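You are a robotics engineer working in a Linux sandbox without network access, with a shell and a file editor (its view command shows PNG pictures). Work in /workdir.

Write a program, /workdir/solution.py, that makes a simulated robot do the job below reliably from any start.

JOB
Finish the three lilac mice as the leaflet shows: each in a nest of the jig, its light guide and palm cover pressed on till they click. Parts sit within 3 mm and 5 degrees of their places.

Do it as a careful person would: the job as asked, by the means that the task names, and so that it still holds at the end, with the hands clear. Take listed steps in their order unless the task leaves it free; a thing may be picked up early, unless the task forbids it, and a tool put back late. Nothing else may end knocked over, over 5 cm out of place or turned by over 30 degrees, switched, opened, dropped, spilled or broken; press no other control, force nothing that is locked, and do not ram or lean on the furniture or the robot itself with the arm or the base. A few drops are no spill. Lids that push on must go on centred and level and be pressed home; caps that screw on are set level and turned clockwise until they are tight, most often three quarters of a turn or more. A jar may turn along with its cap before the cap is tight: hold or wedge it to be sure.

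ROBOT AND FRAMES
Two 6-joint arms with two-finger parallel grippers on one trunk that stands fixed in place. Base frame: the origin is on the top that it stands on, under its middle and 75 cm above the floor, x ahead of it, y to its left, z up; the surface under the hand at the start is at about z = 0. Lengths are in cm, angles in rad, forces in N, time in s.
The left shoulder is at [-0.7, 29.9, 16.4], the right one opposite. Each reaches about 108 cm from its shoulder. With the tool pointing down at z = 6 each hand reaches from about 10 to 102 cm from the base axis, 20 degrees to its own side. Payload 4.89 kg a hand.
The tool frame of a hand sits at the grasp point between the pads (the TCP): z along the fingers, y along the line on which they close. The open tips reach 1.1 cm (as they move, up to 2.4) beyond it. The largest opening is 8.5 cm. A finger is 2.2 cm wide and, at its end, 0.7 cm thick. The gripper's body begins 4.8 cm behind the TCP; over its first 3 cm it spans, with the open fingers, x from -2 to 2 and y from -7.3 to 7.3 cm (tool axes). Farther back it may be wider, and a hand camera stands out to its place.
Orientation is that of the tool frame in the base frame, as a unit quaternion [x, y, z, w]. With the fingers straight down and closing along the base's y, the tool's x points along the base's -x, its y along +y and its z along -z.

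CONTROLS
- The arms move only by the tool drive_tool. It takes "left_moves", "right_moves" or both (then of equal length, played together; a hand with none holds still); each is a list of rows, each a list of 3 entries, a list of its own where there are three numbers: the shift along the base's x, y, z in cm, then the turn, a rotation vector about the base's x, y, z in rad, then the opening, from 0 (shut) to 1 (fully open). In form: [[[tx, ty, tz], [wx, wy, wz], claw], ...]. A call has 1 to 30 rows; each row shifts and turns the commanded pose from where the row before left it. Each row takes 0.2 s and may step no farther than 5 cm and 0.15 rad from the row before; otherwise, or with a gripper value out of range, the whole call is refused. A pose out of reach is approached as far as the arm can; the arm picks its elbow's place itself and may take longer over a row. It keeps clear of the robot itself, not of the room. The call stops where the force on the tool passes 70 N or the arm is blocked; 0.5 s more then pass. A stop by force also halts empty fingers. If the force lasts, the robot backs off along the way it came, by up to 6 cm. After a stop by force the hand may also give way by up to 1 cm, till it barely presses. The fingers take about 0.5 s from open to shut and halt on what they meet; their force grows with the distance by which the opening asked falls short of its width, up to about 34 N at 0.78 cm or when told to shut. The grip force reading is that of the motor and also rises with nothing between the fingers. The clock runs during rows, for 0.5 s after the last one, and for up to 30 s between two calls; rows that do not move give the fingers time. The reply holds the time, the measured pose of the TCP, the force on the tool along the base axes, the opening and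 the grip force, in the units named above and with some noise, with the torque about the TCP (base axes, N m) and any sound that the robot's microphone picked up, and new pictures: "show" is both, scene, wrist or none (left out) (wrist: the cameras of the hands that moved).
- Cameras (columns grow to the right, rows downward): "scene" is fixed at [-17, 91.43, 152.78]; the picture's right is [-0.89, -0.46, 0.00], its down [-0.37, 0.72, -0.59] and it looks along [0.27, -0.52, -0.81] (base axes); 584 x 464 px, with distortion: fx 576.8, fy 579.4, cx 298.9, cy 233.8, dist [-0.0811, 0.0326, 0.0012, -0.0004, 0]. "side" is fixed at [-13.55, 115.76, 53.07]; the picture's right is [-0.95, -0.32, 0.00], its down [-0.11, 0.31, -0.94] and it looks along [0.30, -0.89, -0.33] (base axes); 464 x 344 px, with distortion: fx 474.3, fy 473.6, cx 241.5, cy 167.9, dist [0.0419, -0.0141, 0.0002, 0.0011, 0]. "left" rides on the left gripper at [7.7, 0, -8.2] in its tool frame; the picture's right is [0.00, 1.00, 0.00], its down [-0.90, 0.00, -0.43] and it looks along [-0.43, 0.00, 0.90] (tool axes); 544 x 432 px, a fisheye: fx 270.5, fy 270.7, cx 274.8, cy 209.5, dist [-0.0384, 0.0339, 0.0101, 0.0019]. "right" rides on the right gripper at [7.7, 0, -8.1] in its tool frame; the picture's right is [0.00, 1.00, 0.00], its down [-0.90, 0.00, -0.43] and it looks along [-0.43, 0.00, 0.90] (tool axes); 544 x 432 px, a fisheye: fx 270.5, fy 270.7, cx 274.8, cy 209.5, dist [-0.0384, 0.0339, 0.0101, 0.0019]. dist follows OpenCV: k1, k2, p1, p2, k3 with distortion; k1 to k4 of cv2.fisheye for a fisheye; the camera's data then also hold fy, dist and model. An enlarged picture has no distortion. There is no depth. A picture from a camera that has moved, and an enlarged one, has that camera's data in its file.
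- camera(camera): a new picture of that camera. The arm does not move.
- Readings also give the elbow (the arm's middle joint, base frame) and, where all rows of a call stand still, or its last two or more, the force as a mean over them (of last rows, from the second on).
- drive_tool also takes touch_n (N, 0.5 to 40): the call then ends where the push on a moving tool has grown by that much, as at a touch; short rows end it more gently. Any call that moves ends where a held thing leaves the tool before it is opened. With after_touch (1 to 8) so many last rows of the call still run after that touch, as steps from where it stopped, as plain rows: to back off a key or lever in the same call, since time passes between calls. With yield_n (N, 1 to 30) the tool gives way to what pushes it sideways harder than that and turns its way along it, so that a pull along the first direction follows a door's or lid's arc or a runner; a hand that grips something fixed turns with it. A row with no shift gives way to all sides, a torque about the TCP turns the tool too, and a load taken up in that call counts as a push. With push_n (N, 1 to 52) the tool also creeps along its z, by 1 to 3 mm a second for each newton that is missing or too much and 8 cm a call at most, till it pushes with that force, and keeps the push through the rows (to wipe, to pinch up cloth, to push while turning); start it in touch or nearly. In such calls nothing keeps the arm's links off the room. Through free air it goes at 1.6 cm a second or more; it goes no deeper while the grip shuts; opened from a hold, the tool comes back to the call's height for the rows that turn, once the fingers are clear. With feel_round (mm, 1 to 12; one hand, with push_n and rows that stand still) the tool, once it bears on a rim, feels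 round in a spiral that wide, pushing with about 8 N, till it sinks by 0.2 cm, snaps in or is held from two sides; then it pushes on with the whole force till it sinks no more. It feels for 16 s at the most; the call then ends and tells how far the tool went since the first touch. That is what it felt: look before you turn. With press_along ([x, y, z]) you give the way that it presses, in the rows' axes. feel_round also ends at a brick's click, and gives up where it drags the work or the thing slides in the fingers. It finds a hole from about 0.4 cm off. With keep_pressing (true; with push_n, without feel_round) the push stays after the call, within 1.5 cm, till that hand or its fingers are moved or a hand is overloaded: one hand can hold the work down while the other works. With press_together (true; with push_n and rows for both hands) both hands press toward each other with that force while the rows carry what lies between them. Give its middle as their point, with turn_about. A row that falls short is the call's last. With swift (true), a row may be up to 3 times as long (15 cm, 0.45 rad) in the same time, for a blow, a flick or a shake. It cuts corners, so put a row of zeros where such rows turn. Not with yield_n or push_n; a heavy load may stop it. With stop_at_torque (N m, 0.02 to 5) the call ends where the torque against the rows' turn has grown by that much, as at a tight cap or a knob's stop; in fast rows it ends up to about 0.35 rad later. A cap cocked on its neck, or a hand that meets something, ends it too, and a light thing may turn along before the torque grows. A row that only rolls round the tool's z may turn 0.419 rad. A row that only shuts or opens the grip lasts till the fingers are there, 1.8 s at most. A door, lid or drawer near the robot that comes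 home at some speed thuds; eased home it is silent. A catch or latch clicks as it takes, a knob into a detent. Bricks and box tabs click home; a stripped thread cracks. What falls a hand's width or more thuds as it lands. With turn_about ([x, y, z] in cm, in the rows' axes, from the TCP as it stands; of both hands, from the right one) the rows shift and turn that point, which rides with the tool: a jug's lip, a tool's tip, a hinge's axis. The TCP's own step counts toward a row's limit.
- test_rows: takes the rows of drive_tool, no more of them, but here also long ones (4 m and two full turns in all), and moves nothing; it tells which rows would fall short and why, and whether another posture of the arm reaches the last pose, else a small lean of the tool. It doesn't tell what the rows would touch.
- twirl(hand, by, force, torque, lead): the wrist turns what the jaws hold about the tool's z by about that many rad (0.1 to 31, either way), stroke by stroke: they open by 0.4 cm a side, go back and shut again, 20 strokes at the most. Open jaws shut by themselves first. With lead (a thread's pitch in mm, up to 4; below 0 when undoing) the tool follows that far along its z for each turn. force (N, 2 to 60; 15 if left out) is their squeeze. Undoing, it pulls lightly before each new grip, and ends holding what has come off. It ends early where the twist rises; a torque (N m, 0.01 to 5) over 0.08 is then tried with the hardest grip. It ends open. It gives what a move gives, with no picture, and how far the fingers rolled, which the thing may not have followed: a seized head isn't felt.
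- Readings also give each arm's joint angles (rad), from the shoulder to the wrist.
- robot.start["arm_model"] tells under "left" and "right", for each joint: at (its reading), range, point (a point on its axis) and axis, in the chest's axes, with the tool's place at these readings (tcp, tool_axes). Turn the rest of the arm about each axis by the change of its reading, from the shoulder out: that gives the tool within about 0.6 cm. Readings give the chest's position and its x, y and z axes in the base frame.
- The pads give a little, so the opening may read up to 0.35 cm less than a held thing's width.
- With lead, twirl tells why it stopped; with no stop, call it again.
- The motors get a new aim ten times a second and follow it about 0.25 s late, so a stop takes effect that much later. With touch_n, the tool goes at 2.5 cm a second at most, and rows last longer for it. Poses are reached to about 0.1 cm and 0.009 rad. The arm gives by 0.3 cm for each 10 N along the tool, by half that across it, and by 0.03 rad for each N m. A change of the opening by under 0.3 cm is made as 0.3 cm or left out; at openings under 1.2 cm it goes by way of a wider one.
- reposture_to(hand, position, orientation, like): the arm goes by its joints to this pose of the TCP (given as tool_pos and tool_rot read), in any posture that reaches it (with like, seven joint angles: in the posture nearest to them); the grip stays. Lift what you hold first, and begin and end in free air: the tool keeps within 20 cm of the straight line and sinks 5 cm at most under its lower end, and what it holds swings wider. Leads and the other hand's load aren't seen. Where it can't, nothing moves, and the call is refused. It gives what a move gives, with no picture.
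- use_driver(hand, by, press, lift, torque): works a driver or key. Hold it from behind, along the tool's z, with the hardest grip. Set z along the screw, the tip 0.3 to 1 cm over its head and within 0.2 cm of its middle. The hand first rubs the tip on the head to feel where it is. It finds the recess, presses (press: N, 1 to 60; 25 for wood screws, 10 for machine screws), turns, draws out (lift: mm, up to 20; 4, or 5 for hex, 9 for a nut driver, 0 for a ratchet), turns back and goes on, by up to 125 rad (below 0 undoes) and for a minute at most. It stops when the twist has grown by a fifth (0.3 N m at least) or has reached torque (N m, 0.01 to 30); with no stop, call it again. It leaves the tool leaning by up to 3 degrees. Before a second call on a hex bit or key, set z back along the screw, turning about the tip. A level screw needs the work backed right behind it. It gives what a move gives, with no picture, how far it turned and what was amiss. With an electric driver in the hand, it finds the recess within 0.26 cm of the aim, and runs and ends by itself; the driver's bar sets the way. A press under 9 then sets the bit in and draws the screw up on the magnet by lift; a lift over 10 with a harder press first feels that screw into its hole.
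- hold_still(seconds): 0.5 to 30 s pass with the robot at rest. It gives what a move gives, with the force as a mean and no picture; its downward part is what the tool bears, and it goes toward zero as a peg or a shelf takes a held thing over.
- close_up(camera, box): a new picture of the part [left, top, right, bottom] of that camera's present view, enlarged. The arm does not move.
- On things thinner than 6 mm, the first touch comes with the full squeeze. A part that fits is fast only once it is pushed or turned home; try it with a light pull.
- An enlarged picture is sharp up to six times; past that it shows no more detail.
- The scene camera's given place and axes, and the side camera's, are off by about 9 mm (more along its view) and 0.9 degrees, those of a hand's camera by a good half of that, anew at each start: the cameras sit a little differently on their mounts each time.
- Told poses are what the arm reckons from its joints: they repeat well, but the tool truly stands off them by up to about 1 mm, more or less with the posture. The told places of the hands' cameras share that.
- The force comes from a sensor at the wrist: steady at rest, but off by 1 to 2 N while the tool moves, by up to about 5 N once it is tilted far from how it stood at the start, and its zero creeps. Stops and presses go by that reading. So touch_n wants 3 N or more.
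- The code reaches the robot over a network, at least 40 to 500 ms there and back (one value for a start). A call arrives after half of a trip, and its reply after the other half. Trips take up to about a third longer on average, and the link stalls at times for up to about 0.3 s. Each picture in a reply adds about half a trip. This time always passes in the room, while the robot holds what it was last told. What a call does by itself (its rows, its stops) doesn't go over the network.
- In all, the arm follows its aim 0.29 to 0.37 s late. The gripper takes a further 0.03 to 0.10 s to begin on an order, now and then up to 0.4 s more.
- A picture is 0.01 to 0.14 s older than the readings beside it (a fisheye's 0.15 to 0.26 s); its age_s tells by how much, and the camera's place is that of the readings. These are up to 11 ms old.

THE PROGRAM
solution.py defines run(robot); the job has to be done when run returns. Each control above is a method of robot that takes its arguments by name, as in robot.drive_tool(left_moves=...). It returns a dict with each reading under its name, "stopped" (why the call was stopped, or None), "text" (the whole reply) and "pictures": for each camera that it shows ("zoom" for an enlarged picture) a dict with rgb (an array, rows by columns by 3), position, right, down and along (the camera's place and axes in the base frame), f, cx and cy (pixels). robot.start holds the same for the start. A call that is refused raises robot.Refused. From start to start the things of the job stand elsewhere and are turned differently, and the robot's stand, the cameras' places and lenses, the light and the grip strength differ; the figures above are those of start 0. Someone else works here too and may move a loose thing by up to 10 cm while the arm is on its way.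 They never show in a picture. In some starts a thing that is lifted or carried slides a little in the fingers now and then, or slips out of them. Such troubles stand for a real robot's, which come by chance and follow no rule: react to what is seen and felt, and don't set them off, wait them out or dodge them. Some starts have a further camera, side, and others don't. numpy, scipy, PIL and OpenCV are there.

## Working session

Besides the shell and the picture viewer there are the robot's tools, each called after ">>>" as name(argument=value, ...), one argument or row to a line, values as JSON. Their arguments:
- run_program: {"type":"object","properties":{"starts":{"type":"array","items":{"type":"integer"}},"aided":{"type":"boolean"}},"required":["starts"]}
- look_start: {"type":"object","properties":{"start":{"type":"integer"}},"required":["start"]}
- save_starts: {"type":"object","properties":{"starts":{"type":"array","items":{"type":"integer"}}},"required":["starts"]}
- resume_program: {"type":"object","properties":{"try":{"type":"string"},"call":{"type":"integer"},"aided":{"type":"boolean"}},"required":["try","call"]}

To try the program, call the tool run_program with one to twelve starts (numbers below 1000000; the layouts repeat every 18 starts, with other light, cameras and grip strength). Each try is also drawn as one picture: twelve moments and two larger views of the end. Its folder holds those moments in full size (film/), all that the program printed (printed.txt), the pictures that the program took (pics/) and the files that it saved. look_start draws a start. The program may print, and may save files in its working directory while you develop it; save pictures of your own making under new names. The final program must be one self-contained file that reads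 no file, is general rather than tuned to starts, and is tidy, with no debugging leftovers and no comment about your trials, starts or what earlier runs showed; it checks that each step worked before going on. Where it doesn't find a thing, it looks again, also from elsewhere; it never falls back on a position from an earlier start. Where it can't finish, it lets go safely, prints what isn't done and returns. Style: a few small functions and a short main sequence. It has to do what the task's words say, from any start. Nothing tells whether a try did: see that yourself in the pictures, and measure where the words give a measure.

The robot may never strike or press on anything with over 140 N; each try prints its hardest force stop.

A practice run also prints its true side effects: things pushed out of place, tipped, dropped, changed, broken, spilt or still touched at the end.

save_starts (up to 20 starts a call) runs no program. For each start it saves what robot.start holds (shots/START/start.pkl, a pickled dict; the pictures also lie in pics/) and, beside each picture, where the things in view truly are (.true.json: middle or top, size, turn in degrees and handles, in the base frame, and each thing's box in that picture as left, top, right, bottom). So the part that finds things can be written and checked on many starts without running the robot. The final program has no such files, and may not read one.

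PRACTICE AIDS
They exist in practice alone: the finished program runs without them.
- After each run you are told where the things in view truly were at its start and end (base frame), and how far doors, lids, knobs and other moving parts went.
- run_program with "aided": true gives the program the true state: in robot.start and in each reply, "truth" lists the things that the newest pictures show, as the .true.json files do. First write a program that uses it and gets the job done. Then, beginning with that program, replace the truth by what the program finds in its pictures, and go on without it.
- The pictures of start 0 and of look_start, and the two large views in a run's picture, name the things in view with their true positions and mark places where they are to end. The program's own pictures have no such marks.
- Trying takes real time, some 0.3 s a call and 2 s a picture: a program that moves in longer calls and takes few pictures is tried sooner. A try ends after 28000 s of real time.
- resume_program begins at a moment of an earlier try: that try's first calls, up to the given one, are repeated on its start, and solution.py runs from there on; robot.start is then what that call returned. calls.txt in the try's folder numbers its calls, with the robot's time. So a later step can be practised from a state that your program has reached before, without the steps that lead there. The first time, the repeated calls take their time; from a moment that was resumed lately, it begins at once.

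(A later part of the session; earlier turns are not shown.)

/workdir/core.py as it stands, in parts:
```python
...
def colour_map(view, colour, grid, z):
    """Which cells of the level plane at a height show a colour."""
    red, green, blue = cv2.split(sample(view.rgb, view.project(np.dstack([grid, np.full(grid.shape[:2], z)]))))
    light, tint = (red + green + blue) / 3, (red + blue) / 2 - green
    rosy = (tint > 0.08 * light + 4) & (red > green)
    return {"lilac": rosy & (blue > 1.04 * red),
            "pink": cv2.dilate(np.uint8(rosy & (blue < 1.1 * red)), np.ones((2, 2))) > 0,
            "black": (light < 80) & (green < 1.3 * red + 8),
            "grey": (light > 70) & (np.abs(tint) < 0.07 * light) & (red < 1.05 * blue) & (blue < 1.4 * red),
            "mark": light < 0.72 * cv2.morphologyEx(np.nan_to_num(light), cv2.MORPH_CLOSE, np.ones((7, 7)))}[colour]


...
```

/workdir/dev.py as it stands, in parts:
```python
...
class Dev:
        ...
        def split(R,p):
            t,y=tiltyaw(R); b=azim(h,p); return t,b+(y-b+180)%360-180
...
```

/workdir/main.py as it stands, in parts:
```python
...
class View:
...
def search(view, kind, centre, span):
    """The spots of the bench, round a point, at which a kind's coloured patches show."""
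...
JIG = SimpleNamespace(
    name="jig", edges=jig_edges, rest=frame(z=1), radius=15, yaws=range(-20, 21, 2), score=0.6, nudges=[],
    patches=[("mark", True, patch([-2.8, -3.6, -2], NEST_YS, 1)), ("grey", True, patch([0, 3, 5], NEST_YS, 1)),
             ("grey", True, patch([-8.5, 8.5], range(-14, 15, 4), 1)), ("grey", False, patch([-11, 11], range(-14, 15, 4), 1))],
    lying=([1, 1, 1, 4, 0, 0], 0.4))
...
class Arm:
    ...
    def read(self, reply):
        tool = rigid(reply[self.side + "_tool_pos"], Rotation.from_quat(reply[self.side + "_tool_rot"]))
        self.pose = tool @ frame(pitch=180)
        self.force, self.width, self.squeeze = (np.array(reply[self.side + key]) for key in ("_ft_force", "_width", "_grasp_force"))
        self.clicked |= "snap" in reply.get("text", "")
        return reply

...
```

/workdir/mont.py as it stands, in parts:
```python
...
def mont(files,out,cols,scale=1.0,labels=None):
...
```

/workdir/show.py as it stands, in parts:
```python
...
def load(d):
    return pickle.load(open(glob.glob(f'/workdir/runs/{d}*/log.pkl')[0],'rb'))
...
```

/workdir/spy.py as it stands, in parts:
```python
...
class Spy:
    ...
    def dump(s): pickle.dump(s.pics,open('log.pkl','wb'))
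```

```bash
cd /workdir; cat lg.sh; cat sh2.py; cat spy.py; cat inject.py; cat plain.py; cat res.py; ls runs | tail -30
```

```text
#!/bin/bash
# lg.sh RUN from to
awk -v a=$2 -v b=$3 '$1>=a && $1<=b' runs/$1*/spy.txt | grep -v "test every" | sed 's/  */ /g; s/\[ /[/g; s/ \]/]/g; s/stopped in row/STOP/; s/the force on the tool changed by as much.*/touch/; s/(right hand)://; s/(left hand)://' | sed "s,stops so far: [0-9]*\, the hardest at [0-9]* N,," | cut -c1-${4:-150}
"""python3 sh2.py cols scale run:idx,idx ..."""
from show import *
ims,lab=[],[]
for a in sys.argv[3:]:
    r,I=a.split(':'); L=load(r.replace('s','_start')+'/../'+'' if False else r.replace('s','_start')) if False else pickle.load(open(f"/workdir/runs/{r.replace('s','_start')}/log.pkl",'rb'))
    for i in map(int,I.split(',')): ims.append(draw(L[i])); lab.append(f"{r[3:]} {i} {L[i].get('tag','')} {L[i].get('match',0):.2f}")
mont(ims,'v/a.png',int(sys.argv[1]),float(sys.argv[2]),lab)
import pickle,time,numpy as np
class Spy:
    """records pictures and short notes of every call"""
    def __init__(s,r): s._r=r; s.start=r.start; s.Refused=r.Refused; s.pics=[]; s.n=0; s.truth=r.start.get('truth'); s.f=open('spy.txt','w'); s.tag=''; s.last=r.start
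    def note(s,*a): print(s.n,*a,file=s.f,flush=True)
    def __getattr__(s,name):
        def call(**k):
            s.n+=1; r=getattr(s._r,name)(**k)
            if name=='test_rows': s.note('  test',r['text'][:150].replace('\n',' ')); return r
            if 'left_tool_pos' in r: s.last=r
            if r.get('truth'): s.truth=r['truth']
            for c,p in (r.get('pictures') or {}).items(): s.pics.append(dict(n=s.n,h=k.get('camera',c),pic=p,truth=r.get('truth'),tag=s.tag,reply={a:b for a,b in s.last.items() if a not in('pictures','text','truth','arm_model')}))
            if name=='drive_tool':
                h='left' if 'left_moves' in k else 'right'
                extra=' '.join(l for l in r['text'].split('\n') if not l.startswith(('left_','right_','chest','time','left joints','right joints','truth')))
                s.note('  ',h[0],len(k[h+'_moves']),{a:b for a,b in k.items() if 'moves' not in a} or '','t',r['time'],'p',r[h+'_tool_pos'],'F',r[h+'_ft_force'],'w',r[h+'_width'],'g',r[h+'_grasp_force'],extra[:160])
            return r
        return call
    def dump(s): pickle.dump(s.pics,open('log.pkl','wb'))
"""dev: whole job with drops put in at random rows of the carries"""
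import devrun, main as M, numpy as np
P={'mouse':0,'light guide':1,'palm cover':.8,'fallen light guide':0,'upturned palm cover':0}
def f(R,P=P):
    rng=np.random.default_rng(int(abs(R.start['left_tool_pos'][0]*1000+R.start['right_tool_pos'][1]*77)))
    st=dict(left=None,n=0,arm=None); hold0,drive0=M.close_on,M.Arm.drive
    def hold(arm,kind,*a,**k):
        st['left']=None; r=hold0(arm,kind,*a,**k)
        if st['n']<1 and rng.random()<P[kind.name]: st.update(left=int(rng.integers(2,24 if kind is not M.MOUSE else 32)),arm=arm,kind=kind)
        return r
    def drive(arm,rows,**o):
        if st['left'] is not None and arm is st['arm']:
            if arm.put_back_at is None or len(rows)==1 and arm.pose[2,3]<8.5: st['left']=None
            elif st['left']>=len(rows): st['left']-=len(rows)
            else:
                k=st['left']; st['left']=None; st['n']+=1; c=min(1,(float(arm.width)+1.2)/8.5)
                rr=rows[max(0,k-27):k]+[[a,b,c] for a,b,_ in rows[k:k+2]]
                if k>27: drive0(arm,rows[:k-27])
                arm.read(arm.robot.drive_tool(**{arm.side+'_moves':rr+[[M.STILL,M.STILL,c]]}))
                reply=dict(drive0(arm,[])); reply['stopped']='INJECTED '+st['kind'].name
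                return reply
        return drive0(arm,rows,**o)
    M.close_on,M.Arm.drive=hold,drive
    b=M.Bench(R); b.set_up(); fails=0
    for kind in (M.MOUSE,M.GUIDE,M.COVER):
        for y in M.NEST_YS:
            st['n']=0; devrun.save(R,b); R.note('ITEM',kind.name,y)
            try: M.install(b,kind,y)
            except M.Trouble as t:
                M.print('FAILED',kind.name,y); fails+=1
                if kind is M.MOUSE or fails>1: return
    b.clear_up(); b.arm.rise(38)
def run(robot):
    pr=None
    devrun.run(robot,f)
"""dev: the real run(), logged, with the bench saved at each item"""
import devrun, main as M
def f(R):
    inst=M.install
    def install(b,kind,y):
        devrun.save(R,b); R.note('ITEM',kind.name,y); return inst(b,kind,y)
    M.install=install; M.run(R)
def run(robot): devrun.run(robot,f)
"""dev: go on from a logged moment, as after a mishap"""
import devrun, main as M, numpy as np, glob, re, pickle
def where(start):
    def hit(l):
        m=re.search(r" t ([\d.]+) p (\[.*?\])",l)
        return m and abs(float(m[1])-start['time'])<.35 and min(np.linalg.norm(np.subtract(eval(m[2]),start[h+'_tool_pos'])) for h in ('left','right'))<.3
    for f in sorted(glob.glob('/workdir/runs/*/spy.txt')):
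        item=None
        for l in open(f):
            w=l.split()
            if len(w)>1 and w[1]=='ITEM': item=(int(w[0]),' '.join(w[2:-1]),int(w[-1]))
            if item and hit(l): return f[:-7],item
def f(R,more=0,mishap=True):
    d,(n,name,y)=where(R.start); b=devrun.restore(R,f'{d}bench{n}.pkl'); R.note('FROM',d,n,name,y)
    b.tried=[]; b.vacated=getattr(b,'vacated',{})
    if b.arm.pose[0,3]<0: b.arm,b.spare=b.spare,b.arm
    for a in (b.arm,b.spare): a.put_back_at=None; a.claw=float(np.clip(a.width/8.5,0,1)) if a.squeeze<1.5 else 0.; a.parked=a.pose[0,3]<0
    todo=[(k,yy) for k in (M.MOUSE,M.GUIDE,M.COVER) for yy in M.NEST_YS]
    todo=todo[[(k.name,yy) for k,yy in todo].index((name,y)):][:1+more]
    b.clear_up(); find0=M.find; st=[mishap]
    def find(bench,kind,y,m):
        if st[0]: m=bench.arm.pose[:2,3]; st[0]=False
        return find0(bench,kind,y,m)
    M.find=find
    for k,yy in todo:
        devrun.save(R,b); R.note('ITEM',k.name,yy); M.install(b,k,yy); M.print('DONE',k.name,yy)
    b.clear_up()
def run(robot,**k): devrun.run(robot,lambda R:f(R,**k))
032_start207
033_start206
034_start206
035_start206
036_start206
037_start202
038_start0
039_start202
040_start300
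040_start301
040_start302
040_start303
040_start304
040_start305
040_start306
040_start307
040_start308
040_start309
040_start310
040_start311
041_start312
041_start313
041_start314
041_start315
041_start316
041_start317
041_start318
041_start319
041_start320
041_start321
```

```bash
cd /workdir; head -c 3500 runs/041_start321/printed.txt; ls runs/041_start321 runs/041_start321/pics
```

```text
workdir/main.py", line 548, in locate
    raise Trouble(f"no {kinds[0].name} was found")
main.Trouble: no jig was found

calls 24 pics 5 t 43.1 real 100
runs/041_start321:
calls.txt
film
film.png
log.pkl
pics
printed.txt
solution.py
spy.txt

runs/041_start321/pics:
000_left.json
000_left.png
000_right.json
000_right.png
000_scene.json
000_scene.png
000_side.json
000_side.png
012_right.json
012_right.png
015_right.json
015_right.png
019_right.json
019_right.png
023_right.json
023_right.png
027_right.json
027_right.png
```

```bash
cd /workdir; cat runs/041_start321/spy.txt | cut -c1-200; cat devrun.py; cat show.py; diff keep/main_040.py keep/main_041.py
```

```text
1    r 6  t 2.0 p [34.02, -72.24, 37.99] F [0.1, 0.0, -0.2] w 8.53 g 0.1 head pan, tilt: [-0.026, 1.164]
2    l 7  t 4.2 p [64.38, 6.8, 37.95] F [0.1, 0.8, -0.5] w 8.53 g 0.1 head pan, tilt: [-0.026, 1.164]
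3    l 30  t 10.9 p [46.02, 41.95, 37.99] F [-0.5, 0.6, -0.5] w 8.53 g 0.2 head pan, tilt: [-0.026, 1.164]
4    l 1  t 11.9 p [46.01, 41.96, 38.0] F [-0.7, 0.5, -0.2] w 8.53 g 0.0 head pan, tilt: [-0.026, 1.164]
5    l 27  t 18.0 p [-14.04, 76.68, 38.0] F [0.0, 0.6, -0.5] w 8.53 g 0.1 head pan, tilt: [-0.026, 1.164]
6    r 4  t 19.6 p [34.01, -72.25, 37.99] F [0.1, 0.1, -0.3] w 8.53 g 0.1 head pan, tilt: [-0.026, 1.164]
7   test every row is in reach
8    r 30  t 26.4 p [31.98, 6.01, 38.01] F [0.4, 0.1, 0.4] w 8.53 g 0.1 head pan, tilt: [-0.026, 1.164]
10   test every row is in reach
11    r 12  t 30.0 p [31.98, -8.04, 37.96] F [0.3, 0.2, 0.3] w 8.53 g 0.1 head pan, tilt: [-0.026, 1.164]
13   test every row is in reach
14    r 16  t 34.4 p [32.08, 20.01, 37.93] F [0.0, 0.0, 0.3] w 8.53 g 0.0 head pan, tilt: [-0.026, 1.164]
16   test every row is in reach
17    r 20  t 39.5 p [31.92, -21.97, 38.15] F [0.1, 0.6, 0.0] w 8.53 g 0.0 head pan, tilt: [-0.026, 1.164]
19   test right hand would fall short: row 3, 4, 5 (row 3: joint 3 at its end (1 is at the shoulder); short by 4.0 cm and 0.0 rad; no clear posture reaches the 
20   test every row is in reach
21    r 12  t 43.1 p [32.02, -36.02, 37.96] F [0.5, 0.3, 0.2] w 8.53 g 0.1 head pan, tilt: [-0.026, 1.164]
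23   test right hand would fall short: row 3, 4, 5 (row 3: joint 3 at its end (1 is at the shoulder); short by 17.9 cm and 0.0 rad; no clear posture reaches the
24   test right hand would fall short: row 3, 4, 5 (row 3: joint 3 at its end (1 is at the shoulder); short by 31.9 cm and 0.0 rad; no clear posture reaches the
24 Traceback (most recent call last):
  File "/workdir/devrun.py", line 55, in run
    try: (f or main.run)(R)
         ~~~~~~~~~~~~~~~^^^
  File "/workdir/inject.py", line 24, in f
    b=M.Bench(R); b.set_up(); fails=0
                  ~~~~~~~~^^
  File "/workdir/main.py", line 585, in set_up
    _, jig = locate(self.arm, [JIG], np.array([LANE_X, 6]))
             ~~~~~~^^^^^^^^^^^^^^^^^^^^^^^^^^^^^^^^^^^^^^^^
  File "/workdir/main.py", line 548, in locate
    raise Trouble(f"no {kinds[0].name} was found")
main.Trouble: no jig was found

"""dev wrapper: logs every measurement against the truth"""
import numpy as np, traceback, pickle, time
import main
from spy import Spy
np.set_printoptions(suppress=True,linewidth=200,precision=2)
KEY={'upturned palm cover':'cover','fallen light guide':'guide','mouse':'lilac mouse','light guide':'guide','palm cover':'cover'}
def wrap(robot):
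    R=Spy(robot); st={}
    look0,fit0,meas0,cal0=main.Arm.look,main.best_fit,main.measure,main.calibrate
    def look(a,*x,**k):
        v=look0(a,*x,**k); R.pics[-1].update(pose=v.pose.copy(),balance=a.balance,hand=a.pose.copy()); return v
    def fit(*a,**k):
        st['f']=fit0(*a,**k); st.setdefault('all',[]).append(st['f']); return st['f']
    def cal(arm,jig):
        cal0(arm,jig); R.note('CAL',arm.side,main.numbers(jig),main.numbers(arm.jig),arm.balance)
    def measure(arm,kind,guess,*a,**k):
        p=None
        try:
            p=meas0(arm,kind,guess,*a,**k); return p
        finally:
            b=st['f']; n=main.numbers(b.pose)
            R.pics[-1].update(kind=kind.name,guess=guess,fit=b.pose,match=b.match,tag=traceback.extract_stack()[-2].name)
            s=f"M {R.pics[-1]['tag']} {arm.side[0]} {kind.name[-5:]} #{len(R.pics)-1} m={b.match:.2f} {'' if p is not None else 'NONE'} at {n[:4]} d {main.numbers(np.linalg.inv(guess)@b.pose)}"
            T=[t for t in (R.truth or []) if KEY.get(kind.name,'?') in t['name'] and 'size' in t]
            if T:
                c=main.place(b.pose,[0,0,1.9 if kind.name=='mouse' else 0]); t=min(T,key=lambda t:np.linalg.norm(c-t['centre']))
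                s+=f" err {c-t['centre']} {(n[3]-t['yaw']-90+180)%360-180:.1f} tilt {t['tilt']}"
            R.note(s)
    rec0=main.recognise
    def recognise(arm,kinds,spot):
        p=None; st['all']=[]
        try:
            p=rec0(arm,kinds,spot); return p
        finally:
            k,b=max(zip(kinds,st['all']),key=lambda kb:kb[1].match) if p is None else (p[0],st['all'][kinds.index(p[0])] if len(kinds)<2 else st['all'][int(p[0] is not kinds[0])])
            R.pics[-1].update(kind=k.name,guess=spot,fit=b.pose,match=b.match,tag='recognise')
            T=[t for t in (R.truth or []) if KEY.get(k.name,'?') in t['name'] and 'size' in t]; c=b.pose[:3,3]
            t=min(T,key=lambda t:np.linalg.norm(c-t['centre'])) if T else None
            R.note(f"R {arm.side[0]} {k.name[:6]} #{len(R.pics)-1} m={np.array([x.match for x in st['all']])} {'' if p is not None else 'NONE'} at {main.numbers(b.pose)}",*((t['centre'],t['tilt']) if t else ()))
    main.recognise=recognise
    ins0,cp0=main.inspect,main.choose_pinch
    def inspect(arm,g):
        p=ins0(arm,g); b=st['f']
        for e in R.pics[-3:]: e.update(kind=main.FALLEN.name,guess=g,fit=p,match=b.match,tag='inspect')
        T=[t for t in (R.truth or []) if 'guide' in t['name'] and 'size' in t]; t=min(T,key=lambda t:np.linalg.norm(p[:3,3]-t['centre'])) if T else None
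        R.note(f"I #{len(R.pics)-2} m={b.match:.2f} at {p[:3,3]} up {p[2,0]:.2f}",*(('err',p[:3,3]-t['centre'],t['tilt']) if t else ())); return p
    def cp(b,g):
        p=cp0(b,g); R.note(f"P room {p.room:.2f} level {p.level:.2f} open {p.opening:.1f} sh {p.at_shoulder} hem {p.hemmed_in} hand {main.numbers(p.hand)[:4]}"); return p
    main.inspect,main.choose_pinch=inspect,cp
    def pr(*a): R.note('PRINT',*a); ('INJECTED' in str(a) or 'first' in str(a)) or print(R.n,' '.join(map(str,a)).replace('Trying again: ','').replace('the ','').replace('light ','').replace(' where it was expected',' there').replace('arm did not arrive','')[:52])
    main.Arm.look,main.best_fit,main.measure,main.calibrate,main.print=look,fit,measure,cal,pr
    return R
def run(robot,f=None):
    R=wrap(robot); t=time.time()
    try: (f or main.run)(R)
    except Exception: s=traceback.format_exc(); R.note(s); print(s[-120:])
    finally: R.dump(); print('calls',R.n,'pics',len(R.pics),'t',R.last['time'],'real',round(time.time()-t))

def save(R,b,name=None):
    rs=b.arm.robot; b.arm.robot=b.spare.robot=None
    pickle.dump(b,open(name or f'bench{R.n}.pkl','wb')); b.arm.robot=b.spare.robot=rs; R.note('SAVED')
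def restore(R,path):
    b=pickle.load(open(path,'rb'))
    for a in (b.arm,b.spare): a.robot=R; a.read(R.start)
    return b
"""python3 show.py RUNGLOB cols scale idx..."""
import sys,glob,pickle,numpy as np,cv2
import main as M
from mont import mont
KIND={k.name:k for k in (M.JIG,M.MOUSE,M.GUIDE,M.COVER,M.FALLEN,M.UPTURNED)}
def load(d):
    return pickle.load(open(glob.glob(f'/workdir/runs/{d}*/log.pkl')[0],'rb'))
def view(e):
    v=M.View(e['pic'],e['pose'],e.get('balance',1.0)); v.e=e; return v
def draw(e,pose=None,kind=None,marks=True):
    v=view(e); im=np.ascontiguousarray(np.uint8(e['pic']['rgb'])[...,::-1])
    pose=e.get('fit') if pose is None else pose
    if pose is not None and marks:
        for plane,s in (kind or KIND[e['kind']]).edges(v,pose):
            px,n=M.find_edges(v,np.eye(4),plane,M.place(pose,s),.1); q=v.project(M.place(pose,s.mean(1))); er=abs(((q-px)*n).sum(1))
            for p,ee in zip(q,er): cv2.circle(im,tuple(np.int32(np.clip(p,-999,999)*16)),24,(0,255,0) if ee<.04 else (0,0,255),-1,cv2.LINE_AA,4)
    return im
if __name__=='__main__':
    L=load(sys.argv[1]); I=[int(i) for i in sys.argv[4:]]
    mont([draw(L[i]) for i in I],'v/a.png',int(sys.argv[2]),float(sys.argv[3]),[f"{i} {L[i].get('tag','')} {L[i].get('match',0):.2f}" for i in I])
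102c102
<          np.interp(x, [-6.3, -5.3, 0, 1.3, 1.4, 3.5, 5.5], [1.9, 2.8, 4.3, 4.3, 3.1, 3.1, 1.6]), 1.2, .5)
---
>          np.interp(x, [-6.3, -5.3, -3.5, 0, 1.3, 1.4, 3.5, 5.5], [1.9, 2.9, 3.7, 4.3, 4.3, 3.1, 3.1, 1.6]), 1.2, .5)
124c124
<     return [("tint", outline(view, pose, GUIDE_BAND, (.04, .3, .3)))] + [("tint", underside)] * int(abs(eye[0]) > 0.2)
---
>     return [("pink", outline(view, pose, GUIDE_BAND, (.04, .3, .3)))] + [("pink", underside)] * int(abs(eye[0]) > 0.2)
157c157,158
<         self.planes = {"light": (red + green + blue) / 3, "tint": (red + blue) / 2 - green}
---
>         tint = (red + blue) / 2 - green
>         self.planes = {"light": (red + green + blue) / 3, "tint": tint, "pink": np.maximum(tint - 1.5 * (blue - red).clip(0), 0)}
213c214
< def best_fit(view, edges, pose, slack):
---
> def best_fit(views, edges, pose, slack):
215c216
<     best = fit([view], edges, pose, slack)
---
>     best = fit(views, edges, pose, slack)
219c220
<         other = fit([view], edges, pose, slack, start)
---
>         other = fit(views, edges, pose, slack, start)
319,325c320,323
<     name="fallen light guide", edges=guide_edges, rest=frame(z=1.5, pitch=-90), radius=5, yaws=range(0, 360, 8), score=0.7,
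<     nudges=[frame(0, 0, 0, yaw, pitch) for yaw in (-30, 0, 30) for pitch in range(0, 360, 36)],
<     patches=[("pink", True, np.r_[patch([-.7], [0, -.8, .8], 1.5), patch([-.5], [-1.6, 1.6], 1.5),
<                                   patch([-.1], [-2.3, 2.3], 1.5), patch([.4], [-2.8, 2.8], 1.5)]),
<              ("pink", False, patch([.9, 1.6], [-1.3, 0, 1.3], 1.5)),
<              ("pink", False, np.r_[patch([-2], [-2, 0, 2], 1.5), patch([-1], [-3.6, 3.6], 1.5)])],
<     lying=([2, 1, 1, 15, 15, 8], 0.65), in_hand=([.3, .4, .4, 6, 6, 5], 0.55),
---
>     name="fallen light guide", edges=guide_edges, rest=frame(z=2.5), radius=5, yaws=range(0, 180, 8), score=0.65,
>     nudges=[frame(0, 0, 0, yaw, pitch) @ frame(z=-.75) for yaw in (-30, 0, 30) for pitch in range(0, 360, 45)],
>     patches=[("pink", True, patch([0], [0, -.5, .5, -1, 1, -1.5, 1.5, -2, 2], 2.5))],
>     lying=([1.5, 1, 1.5, 15, 15, 10], 0.5), in_hand=([.3, .4, .4, 6, 6, 5], 0.55),
508c506
<     best = best_fit(arm.look(guess[:3, 3], kind.radius), kind.edges, guess, slack)
---
>     best = best_fit([arm.look(guess[:3, 3], kind.radius)], kind.edges, guess, slack)
520c518
<         best = best_fit(view, kind.edges, max(fits, key=lambda result: result.match).pose, slack)
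---
>         best = best_fit([view], kind.edges, max(fits, key=lambda result: result.match).pose, slack)
544,546c542,543
<         spots = [spot for kind in kinds if kind.yaws for spot in search(view, kind, centre, 60)
<                  if not any(norm((spot - pose)[:2, 3]) < 2.5 for pose in taken)]
<         for spot in sorted(spots, key=lambda spot: norm(spot[:2, 3] - centre))[:4]:
---
>         spots = [spot for kind in kinds if kind.yaws for spot in search(view, kind, centre, 60)]
>         for spot in sorted(spots, key=lambda spot: norm(spot[:2, 3] - centre))[:8]:
548c545,547
<                 return recognise(arm, kinds, spot)
---
>                 kind, pose = recognise(arm, kinds, spot)
>                 if pose[2, 3] > -2 and all(norm((pose - seat)[:2, 3]) > 1 for seat in taken):
>                     return kind, pose
768c767
<     return SimpleNamespace(spot=spot, foot=foot, level=level, opening=opening, room=room, hemmed_in=hemmed_in,
---
>     return SimpleNamespace(foot=foot, level=level, opening=opening, room=room, hemmed_in=hemmed_in,
792a792,801
> def inspect(arm, guide):
>     """The pose of a fallen guide, with x upward, as seen from three sides: a mouse may hide part of it."""
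>     views = []
>     for yaw in (-70, 0, 70):
>         arm.move(frame(*guide[:2, 3], 15, yaw))
>         views.append(arm.look(guide[:3, 3], FALLEN.radius))
>     guide = best_fit(views, guide_edges, guide, FALLEN.lying[0]).pose
>     return guide if guide[2, 0] > 0 else guide @ frame(yaw=180)
> 
> 
795,801c804,808
<     for height in (10, 5):
<         guide = guide if guide[2, 0] > 0 else guide @ frame(yaw=180)
<         pinch, arm = choose_pinch(bench, guide), bench.arm
<         arm.grip(FALLEN.open)
<         arm.move(frame(z=height) @ pinch.hand)
<         guide = measure(arm, FALLEN, guide) if height < 10 else recognise(arm, [FALLEN], guide @ inv(FALLEN.rest))[1]
<     pinch = plan_pinch(arm, guide, pinch.spot)
---
>     choose_pinch(bench, guide)
>     guide = inspect(bench.arm, guide)
>     pinch, arm = choose_pinch(bench, guide), bench.arm
>     arm.grip(pinch.opening)
>     arm.move(frame(z=5) @ pinch.hand)
806d812
<     arm.grip(pinch.opening)
808c814
<     arm.touches(frame(z=-.3) @ pinch.hand, 5, 0.15)
---
>     arm.touches(frame(z=-.2) @ pinch.hand, 4, 0.15)
```

```bash
cd /workdir; cat mont.py; python3 -c "
from mont import mont
import cv2
ims=[cv2.imread(f'runs/041_start321/pics/{n}_right.png') for n in ('012','015','019')]+[cv2.imread('runs/040_start303/pics/'+sorted(__import__('os').listdir('runs/040_start303/pics'))[9])]
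print(sorted(__import__('os').listdir('runs/040_start303/pics'))[9])
mont(ims,'v/a.png',2,1.0,['a','b','c','303'])
"
```

```text
import sys,cv2,numpy as np
def mont(files,out,cols,scale=1.0,labels=None):
    ims=[cv2.imread(f) if isinstance(f,str) else f for f in files]
    ims=[cv2.resize(i,None,fx=scale,fy=scale,interpolation=cv2.INTER_CUBIC if scale>1 else cv2.INTER_AREA) for i in ims]
    h=max(i.shape[0] for i in ims);w=max(i.shape[1] for i in ims)
    rows=(len(ims)+cols-1)//cols
    M=np.zeros((rows*h,cols*w,3),np.uint8)
    for k,i in enumerate(ims):
        M[k//cols*h:k//cols*h+i.shape[0],k%cols*w:k%cols*w+i.shape[1]]=i
        t=labels[k] if labels else (files[k][-28:] if isinstance(files[k],str) else str(k))
        cv2.putText(M,t,(k%cols*w+3,k//cols*h+14),0,0.45,(0,255,255),1)
    cv2.imwrite(out,M)
if __name__=='__main__':
    mont(sys.argv[4:],sys.argv[1],int(sys.argv[2]),float(sys.argv[3]))
011_right.png
```

View /workdir/v/a.png

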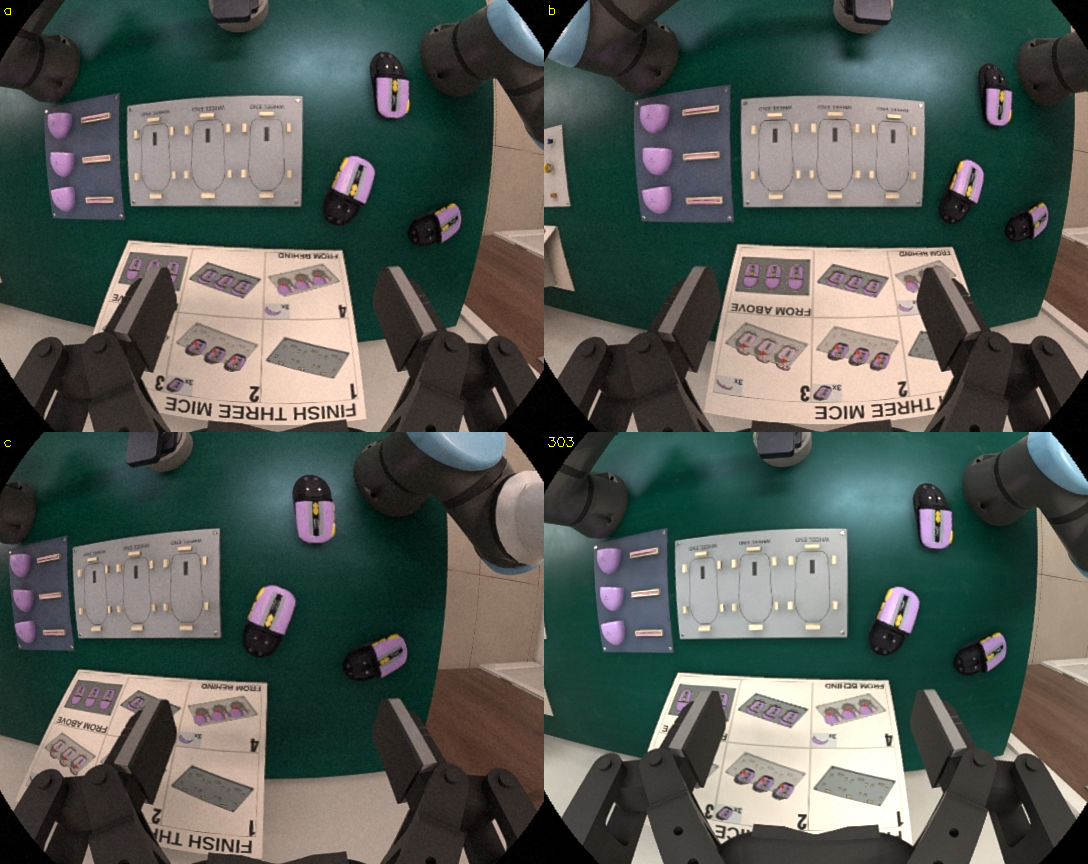

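```bash
cd /workdir; grep -h " CAL " runs/*/spy.txt | sed 's/.*\] \[/[/' | sort | uniq | python3 -c "
import sys,numpy as np
B=np.array([[float(x) for x in l.strip().strip('[]').split()] for l in sys.stdin if len(l.strip().strip('[]').split())==3])
C=np.array([133,140,146])/B
L=C.mean(1);print(len(B));print('light',np.percentile(L,[0,5,50,95,100]));print('r/b',np.percentile(C[:,0]/C[:,2],[0,5,50,95,100]));print('tint',np.percentile(((C[:,0]+C[:,2])/2-C[:,1])/L,[0,5,50,95,100]))
"; python3 -c "
import cv2,numpy as np
im=cv2.imread('runs/041_start321/pics/012_right.png')[...,::-1]
print(im[165:180,200:215].reshape(-1,3).mean(0), im[60:80,200:215].reshape(-1,3).mean(0), im[30:50,310:330].reshape(-1,3).mean(0), im[135:145,85:100].reshape(-1,3).mean(0))"; ls shots | wc -l; cat t12.py
```

```text
88
light [ 81.53722362 108.57132264 130.72955104 160.96214608 169.61785985]
r/b [0.76664858 0.84307055 0.91947254 0.99027484 1.02365485]
tint [-0.03074368 -0.02659232 -0.00943578  0.00661445  0.01422704]
[168.71111111 158.12       156.28      ] [22.36333333 61.64666667 53.69      ] [ 81.4225 114.93   118.125 ] [76.04       78.62       92.02666667]
38
from show import *
from main import *
import main as M, glob, time
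from multiprocessing import Pool
np.set_printoptions(suppress=True,precision=1,linewidth=200)
END={'040_start304':[(34.5,-15.5,1.2)],'040_start306':[(36.1,-10.1,5.0)]}
def one(a):
    r,i=a; L=load(r); e=L[i]; v=view(e)
    T=[np.array(t['centre']) for t in (e['truth'] or []) if 'guide' in t['name'] and 'size' in t and (t['tilt']>20 or t['centre'][2]>4.2)]+[np.array(x) for x in END.get(r,[])]
    if not T: return
    spots=search(v,FALLEN,T[0],60); s=f"{r[-7:]} {i} n={len(spots)}"
    for t in T:
        q=v.project(t)
        if not (0<q[0]<v.rgb.shape[1] and 0<q[1]<v.rgb.shape[0]): continue
        sp=min(spots,key=lambda p:norm(p[:2,3]-t[:2])) if spots else frame(99)
        s+=f" | T{t} d={norm(sp[:2,3]-t[:2]):.1f}"
        for j in range(i+1,min(i+5,len(L))):
            if L[j].get('tag')!='recognise': break
            if norm(L[j]['guess'][:2,3]-t[:2])<2.5:
                arm=SimpleNamespace(look=lambda *a:view(L[j])); t0=time.time(); ms=[]
                bf=M.best_fit
                def spy(*a): x=bf(*a); ms.append(x.match); return x
                M.best_fit=spy
                try: k,p=recognise(arm,[GUIDE,FALLEN],sp); s+=f" {k.name[:4]} err {p[:3,3]-t} up {p[2,0]:.2f}"
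                except Trouble: s+=" NONE"
                M.best_fit=bf; s+=f" m {ms[0]:.2f} {ms[1]:.2f} {time.time()-t0:.0f}s"; break
    return s
J=[]
for r in ['032_start201','032_start202','032_start203','032_start206','032_start207','035_start206','040_start304','040_start306']:
    L=load(r); seen=[]
    for i,e in enumerate(L[:-1]):
        if 'tag' in e and e['tag']=='' and L[i+1].get('tag')=='recognise' and 'guide' in L[i+1]['kind'] and 'fit' not in e and any(x.get('kind')==FALLEN.name for x in L[i+1:i+4]):
            key=np.r_[e['hand'][:2,3],L[i+1]['guess'][:2,3]]
            if all(norm(key-k)>1 for k in seen): seen.append(key); J.append((r,i))
for s in Pool(2).map(one,J):
    if s: print(s)
```

```bash
cd /workdir; cat > t14.py <<'EOF'
"""jig search under colour casts"""
from show import *
from main import *
import main as M, glob, re, os
from multiprocessing import Pool
np.set_printoptions(suppress=True,precision=1,linewidth=200)
if not os.path.exists('first.pkl'):
    out=[]
    for d in sorted(glob.glob('runs/0[234]*')):
        if not os.path.exists(d+'/log.pkl'): continue
        t=open(d+'/spy.txt').read(); m=re.search(r"CAL right \[.*?\] \[(.*?)\]",t)
        if not m and '321' not in d: continue
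        L=pickle.load(open(d+'/log.pkl','rb'))
        if 'pose' not in L[0] or L[0]['pic'].get('model')!='fisheye': continue
        out.append((d,L[0],L[1],np.array(m[1].split(),float) if m else None))
    pickle.dump(out,open('first.pkl','wb'))
F=pickle.load(open('first.pkl','rb'))
CASTS=[(1,1,1),(1.15,1,.87),(.88,1,1.12),(1,1.07,1),(1,.93,1),(.65,.65,.65),(1.35,1.35,1.35)]
def one(a):
    d,e,z,T=a; s=''
    for c in CASTS:
        p=dict(e['pic']); p['rgb']=np.clip(p['rgb']*np.array(c),0,255)
        v=View(p,e['pose'],1.); sp=sorted(search(v,JIG,np.array([32,6]),60),key=lambda q:norm(q[:2,3]-(32,6)))
        s+=' '+('-' if not sp else 'o' if T is None or norm(sp[0][:2,3]-T[:2])<1.5 else 'X')+str(len(sp))
    return d[5:]+s
R=Pool(os.cpu_count()).map(one,F)
print(len(R)); print('\n'.join(r for r in R if r.split()[1:]!=['o1']*len(CASTS)))
EOF
nproc; time python3 t14.py | tail -50
```

```text
2
023_start10 o1 -0 o1 -0 o1 o1 o1
023_start11 o1 -0 o1 -0 o1 o1 o1
023_start12 o1 -0 -0 -0 o1 o1 o1
023_start13 o1 -0 -0 -0 o1 o1 o1
023_start14 o1 -0 -0 -0 o1 o1 o1
023_start15 o1 -0 -0 -0 o1 o1 o1
023_start16 o1 -0 o1 o1 -0 o1 o1
023_start3 o1 -0 o1 o1 -0 o1 o1
023_start9 o1 -0 -0 -0 -0 o1 o1
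024_start16 o1 -0 o1 o1 -0 o1 o1
025_start1 o1 -0 o1 -0 -0 o1 o1
025_start11 o1 -0 o1 -0 o1 o1 o1
025_start14 o1 -0 -0 -0 o1 o1 o1
025_start15 o1 -0 -0 -0 o1 o1 o1
025_start16 o1 -0 o1 o1 -0 o1 o1
025_start4 o1 -0 -0 -0 o1 o1 o1
025_start8 o1 -0 -0 -0 o1 -0 o1
025_start9 o1 -0 -0 -0 -0 o1 o1
027_start0 o1 -0 -0 -0 o1 o1 o1
027_start1 o1 -0 o1 -0 -0 o1 o1
032_start200 o1 -0 -0 -0 o1 o1 o1
032_start201 o1 -0 o1 -0 o1 o1 o1
032_start202 o1 -0 o1 -0 -0 o1 o1
032_start203 o1 o1 -0 -0 o1 o1 o1
032_start204 o1 -0 o1 -0 o1 o1 o1
032_start205 o1 -0 o1 -0 o1 o1 o1
032_start206 o1 -0 o1 -0 o1 o1 o1
032_start207 o1 -0 o1 o1 -0 o1 o1
040_start300 o1 -0 o1 -0 o1 o1 o1
040_start301 o1 -0 o1 -0 -0 o1 o1
040_start302 o1 -0 -0 -0 o1 o1 o1
040_start303 o1 -0 o1 -0 o1 o1 o1
040_start304 o1 -0 -0 -0 o1 o1 o1
040_start305 o1 -0 -0 o1 -0 o1 o1
040_start306 o1 -0 o1 -0 -0 o1 o1
040_start307 o1 -0 -0 -0 o1 o1 o1
040_start308 o1 -0 o1 -0 o1 o1 o1
040_start309 o1 -0 -0 -0 -0 o1 o1
040_start310 o1 -0 -0 -0 o1 o1 o1
040_start311 o1 -0 -0 -0 o1 o1 o1
041_start312 o1 -0 o1 -0 -0 o1 o1
041_start313 o1 -0 -0 -0 -0 o1 o1
041_start314 o1 -0 -0 -0 o1 o1 o1
041_start315 o1 -0 -0 -0 o1 o1 o1
041_start316 o1 -0 o1 -0 o1 o1 o1
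041_start317 o1 -0 o1 -0 -0 o1 o1
041_start318 o1 -0 o1 o1 -0 o1 o1
041_start319 o1 -0 -0 -0 o1 o1 o1
041_start320 o1 -0 o1 o1 -0 o1 o1
041_start321 -0 -0 o1 -0 -0 -0 -0
real	1m4.505s
user	1m32.327s
sys	0m5.474s
```

```bash
cd /workdir; python3 - <<'EOF'
s=open('core.py').read()
old='''            "grey": (light > 70) & (np.abs(tint) < 0.07 * light) & (red < 1.05 * blue) & (blue < 1.4 * red),
'''
new='''            "grey": (light > 50) & (np.ptp([red, green, blue], axis=0) < 0.4 * light),
'''
assert old in s
open('core.py','w').write(s.replace(old,new))
EOF
cat core.py arm.py steps.py > main.py; time python3 t14.py | tail -50
```

```text
52
023_start15 o1 o1 -0 o1 o1 o1 o1
025_start15 o1 o1 -0 o1 o1 o1 o1
027_start0 o1 o1 -0 o1 o1 o1 o1
032_start203 o1 o1 -0 o1 o1 o1 o1
040_start302 o1 o1 -0 o1 o1 o1 o1
041_start314 o1 o1 -0 o1 o1 o1 o1
real	0m51.183s
user	1m30.191s
sys	0m2.197s
```

```bash
cd /workdir; for r in 314 319; do echo == $r; ./lg.sh 041_start$r 0 330 170 | grep -E " [R] |PRINT|STOP|ITEM" | head -24; done
```

```text
== 314
9 R r jig #1 m=[1.] at [31.35 24.78 2.16 0.25 0. 0.]
51 ITEM mouse -10
56 R l mouse #15 m=[0.98] at [32.79 61.47 0.15 7.78 -0.19 0.08] [32.8, 61.5, 1.9] 0
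77 l 9 {'touch_n': 5} t 153.1 p [34.4, 15.02, 3.75] F [0.4, -0.2, 0.8] w 6.6 g 35.6 STOP 8  touch
80 ITEM mouse 0
85 R l mouse #22 m=[0.95] at [15.03 72.86 0.16 43.24 -0.22 -0.26] [14.9, 72.9, 1.9] 0
106 l 8 {'touch_n': 5} t 205.8 p [34.36, 25.04, 3.79] F [0.6, -0.5, 0.1] w 6.6 g 35.5 STOP 7  touch
109 ITEM mouse 10
114 R l mouse #29 m=[0.91] at [32.6 24.99 0.91 0.04 -0.07 -0.37] [32.6, 25.0, 2.9] 0
115 R l mouse #30 m=[0.2] NONE at [32.23 19.23 0.12 -11.33 -0.3 -0.9] [32.7, 15.0, 2.9] 0
116 R l mouse #31 m=[0.84] at [32.73 14.51 0.32 -0.04 -0.03 -0.83] [32.7, 15.0, 2.9] 0
120 R l mouse #33 m=[0.83] at [32.67 24.42 0.26 -0.08 0.05 -1.04] [32.6, 25.0, 2.9] 0
121 R l mouse #34 m=[0.3] NONE at [32.56 19.76 -0.29 -2.22 2.82 -5.28] [32.7, 15.0, 2.9] 0
122 R l mouse #35 m=[0.79] at [32.76 13.93 -0.04 -0.1 -0.02 -1.19] [32.7, 15.0, 2.9] 0
143 l 9 {'touch_n': 5} t 265.9 p [34.55, 35.04, 3.75] F [0.2, -0.4, 0.3] w 6.57 g 35.1 STOP 8  touch
146 ITEM light guide -10
151 R l light #42 m=[0.88] at [40.2 1.16 1.52 -0.11 0.05 0.04] [40.2, 1.2, 1.6] 0
158 l 20 {'touch_n': 3} t 292.5 p [40.22, 1.3, 5.14] F [-0.2, -0.2, 0.3] w 0.0 g 26.3 STOP 12  touch
169 PRINT Trying again: the left arm did not arrive: INJECTED light guide.
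178 R l fallen #46 m=[0.34 0.92] at [40.08 1.04 1.54 0.14 -11.96 2.75] [40.0, 1.1, 1.6] 10
194 PRINT Trying again: the light guide has to be laid flat first.
199 l 30 {'touch_n': 4} t 388.2 p [11.01, 14.08, 3.64] F [0.7, -0.5, 0.1] w 0.36 g 31.7 STOP 25  touch
207 R l fallen #51 m=[0.72 0.97] at [10.28 14.87 -0.77 176.22 -35.82 -169.14] [11.0, 15.0, 1.2] 0
221 l 18 {'touch_n': 3} t 452.1 p [11.16, 11.65, 2.4] F [0.0, 0.4, 0.7] w 0.0 g 26.8 STOP 13  touch
== 319
9 R r jig #1 m=[1.] at [27.22 5.48 0.29 0.35 0. 0.]
51 ITEM mouse -10
56 R l mouse #15 m=[1.] at [21.75 42.58 0.13 -10.09 -0.06 0.24] [21.7, 42.6, 1.9] 0
93 l 9 {'touch_n': 5} t 208.1 p [30.13, -4.94, 3.43] F [0.8, -0.2, 1.7] w 6.6 g 32.9 STOP 8  touch
96 ITEM mouse 0
101 R l mouse #22 m=[0.98] at [29.88 54.7 0.13 15.26 -0.21 -0.07] [29.9, 54.7, 1.9] 0
121 l 9 {'touch_n': 5} t 262.0 p [29.53, 5.01, 3.61] F [-0.3, -0.4, 1.2] w 6.56 g 33.0 STOP 7  touch
124 ITEM mouse 10
129 R l mouse #29 m=[0.14] NONE at [7.99 21.03 0.02 130.97 0.7 -0.6] [5.2, 18.4, 1.9] 0
130 R l mouse #30 m=[0.87] at [27.85 4.84 0.53 -0.05 -0.35 -0.76] [27.7, 5.0, 2.9] 0
131 R l mouse #31 m=[0.12] NONE at [27.21 -1.7 0.14 -28.53 -0.66 -3.5] [27.7, -5.0, 2.9] 0
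132 R l mouse #32 m=[0.86] at [27.78 -5.23 0.5 0.49 -0.19 -0.46] [27.7, -5.0, 2.9] 0
136 R l mouse #34 m=[0.85] at [27.85 4.51 0.24 -0.08 -0.23 -0.77] [27.7, 5.0, 2.9] 0
137 R l mouse #35 m=[0.16] NONE at [27.4 -1.22 0.12 -22.67 -5.11 2.4] [27.7, -5.0, 2.9] 0
138 R l mouse #36 m=[0.77] at [27.83 -6.34 -0.33 0.31 -0.21 -1.32] [27.7, -5.0, 2.9] 0
159 l 9 {'touch_n': 5} t 330.1 p [29.4, 14.99, 3.69] F [0.0, -0.1, 1.5] w 6.56 g 32.5 STOP 7  touch
162 ITEM light guide -10
167 R l light #43 m=[0.89] at [35.23 -18.69 1.57 0.02 0.25 -0.05] [35.2, -18.8, 1.6] 0
174 l 20 {'touch_n': 3} t 359.1 p [35.15, -18.67, 5.14] F [0.8, 0.0, 1.4] w 0.0 g 23.5 STOP 12  touch
185 PRINT Trying again: the light guide has slipped out.
200 PRINT Trying again: the light guide is not where it was expected.
212 R l light #51 m=[0.99 0.99] at [28.85 -5.32 1.86 -2.71 -0.45 -0.08] [28.8, -5.4, 2.2] 0
219 l 20 {'touch_n': 3} t 453.9 p [28.75, -5.35, 5.72] F [0.3, -0.6, 1.0] w 0.0 g 23.6 STOP 12  touch
297 PRINT Trying again: the light guide does not go into its groove.
```

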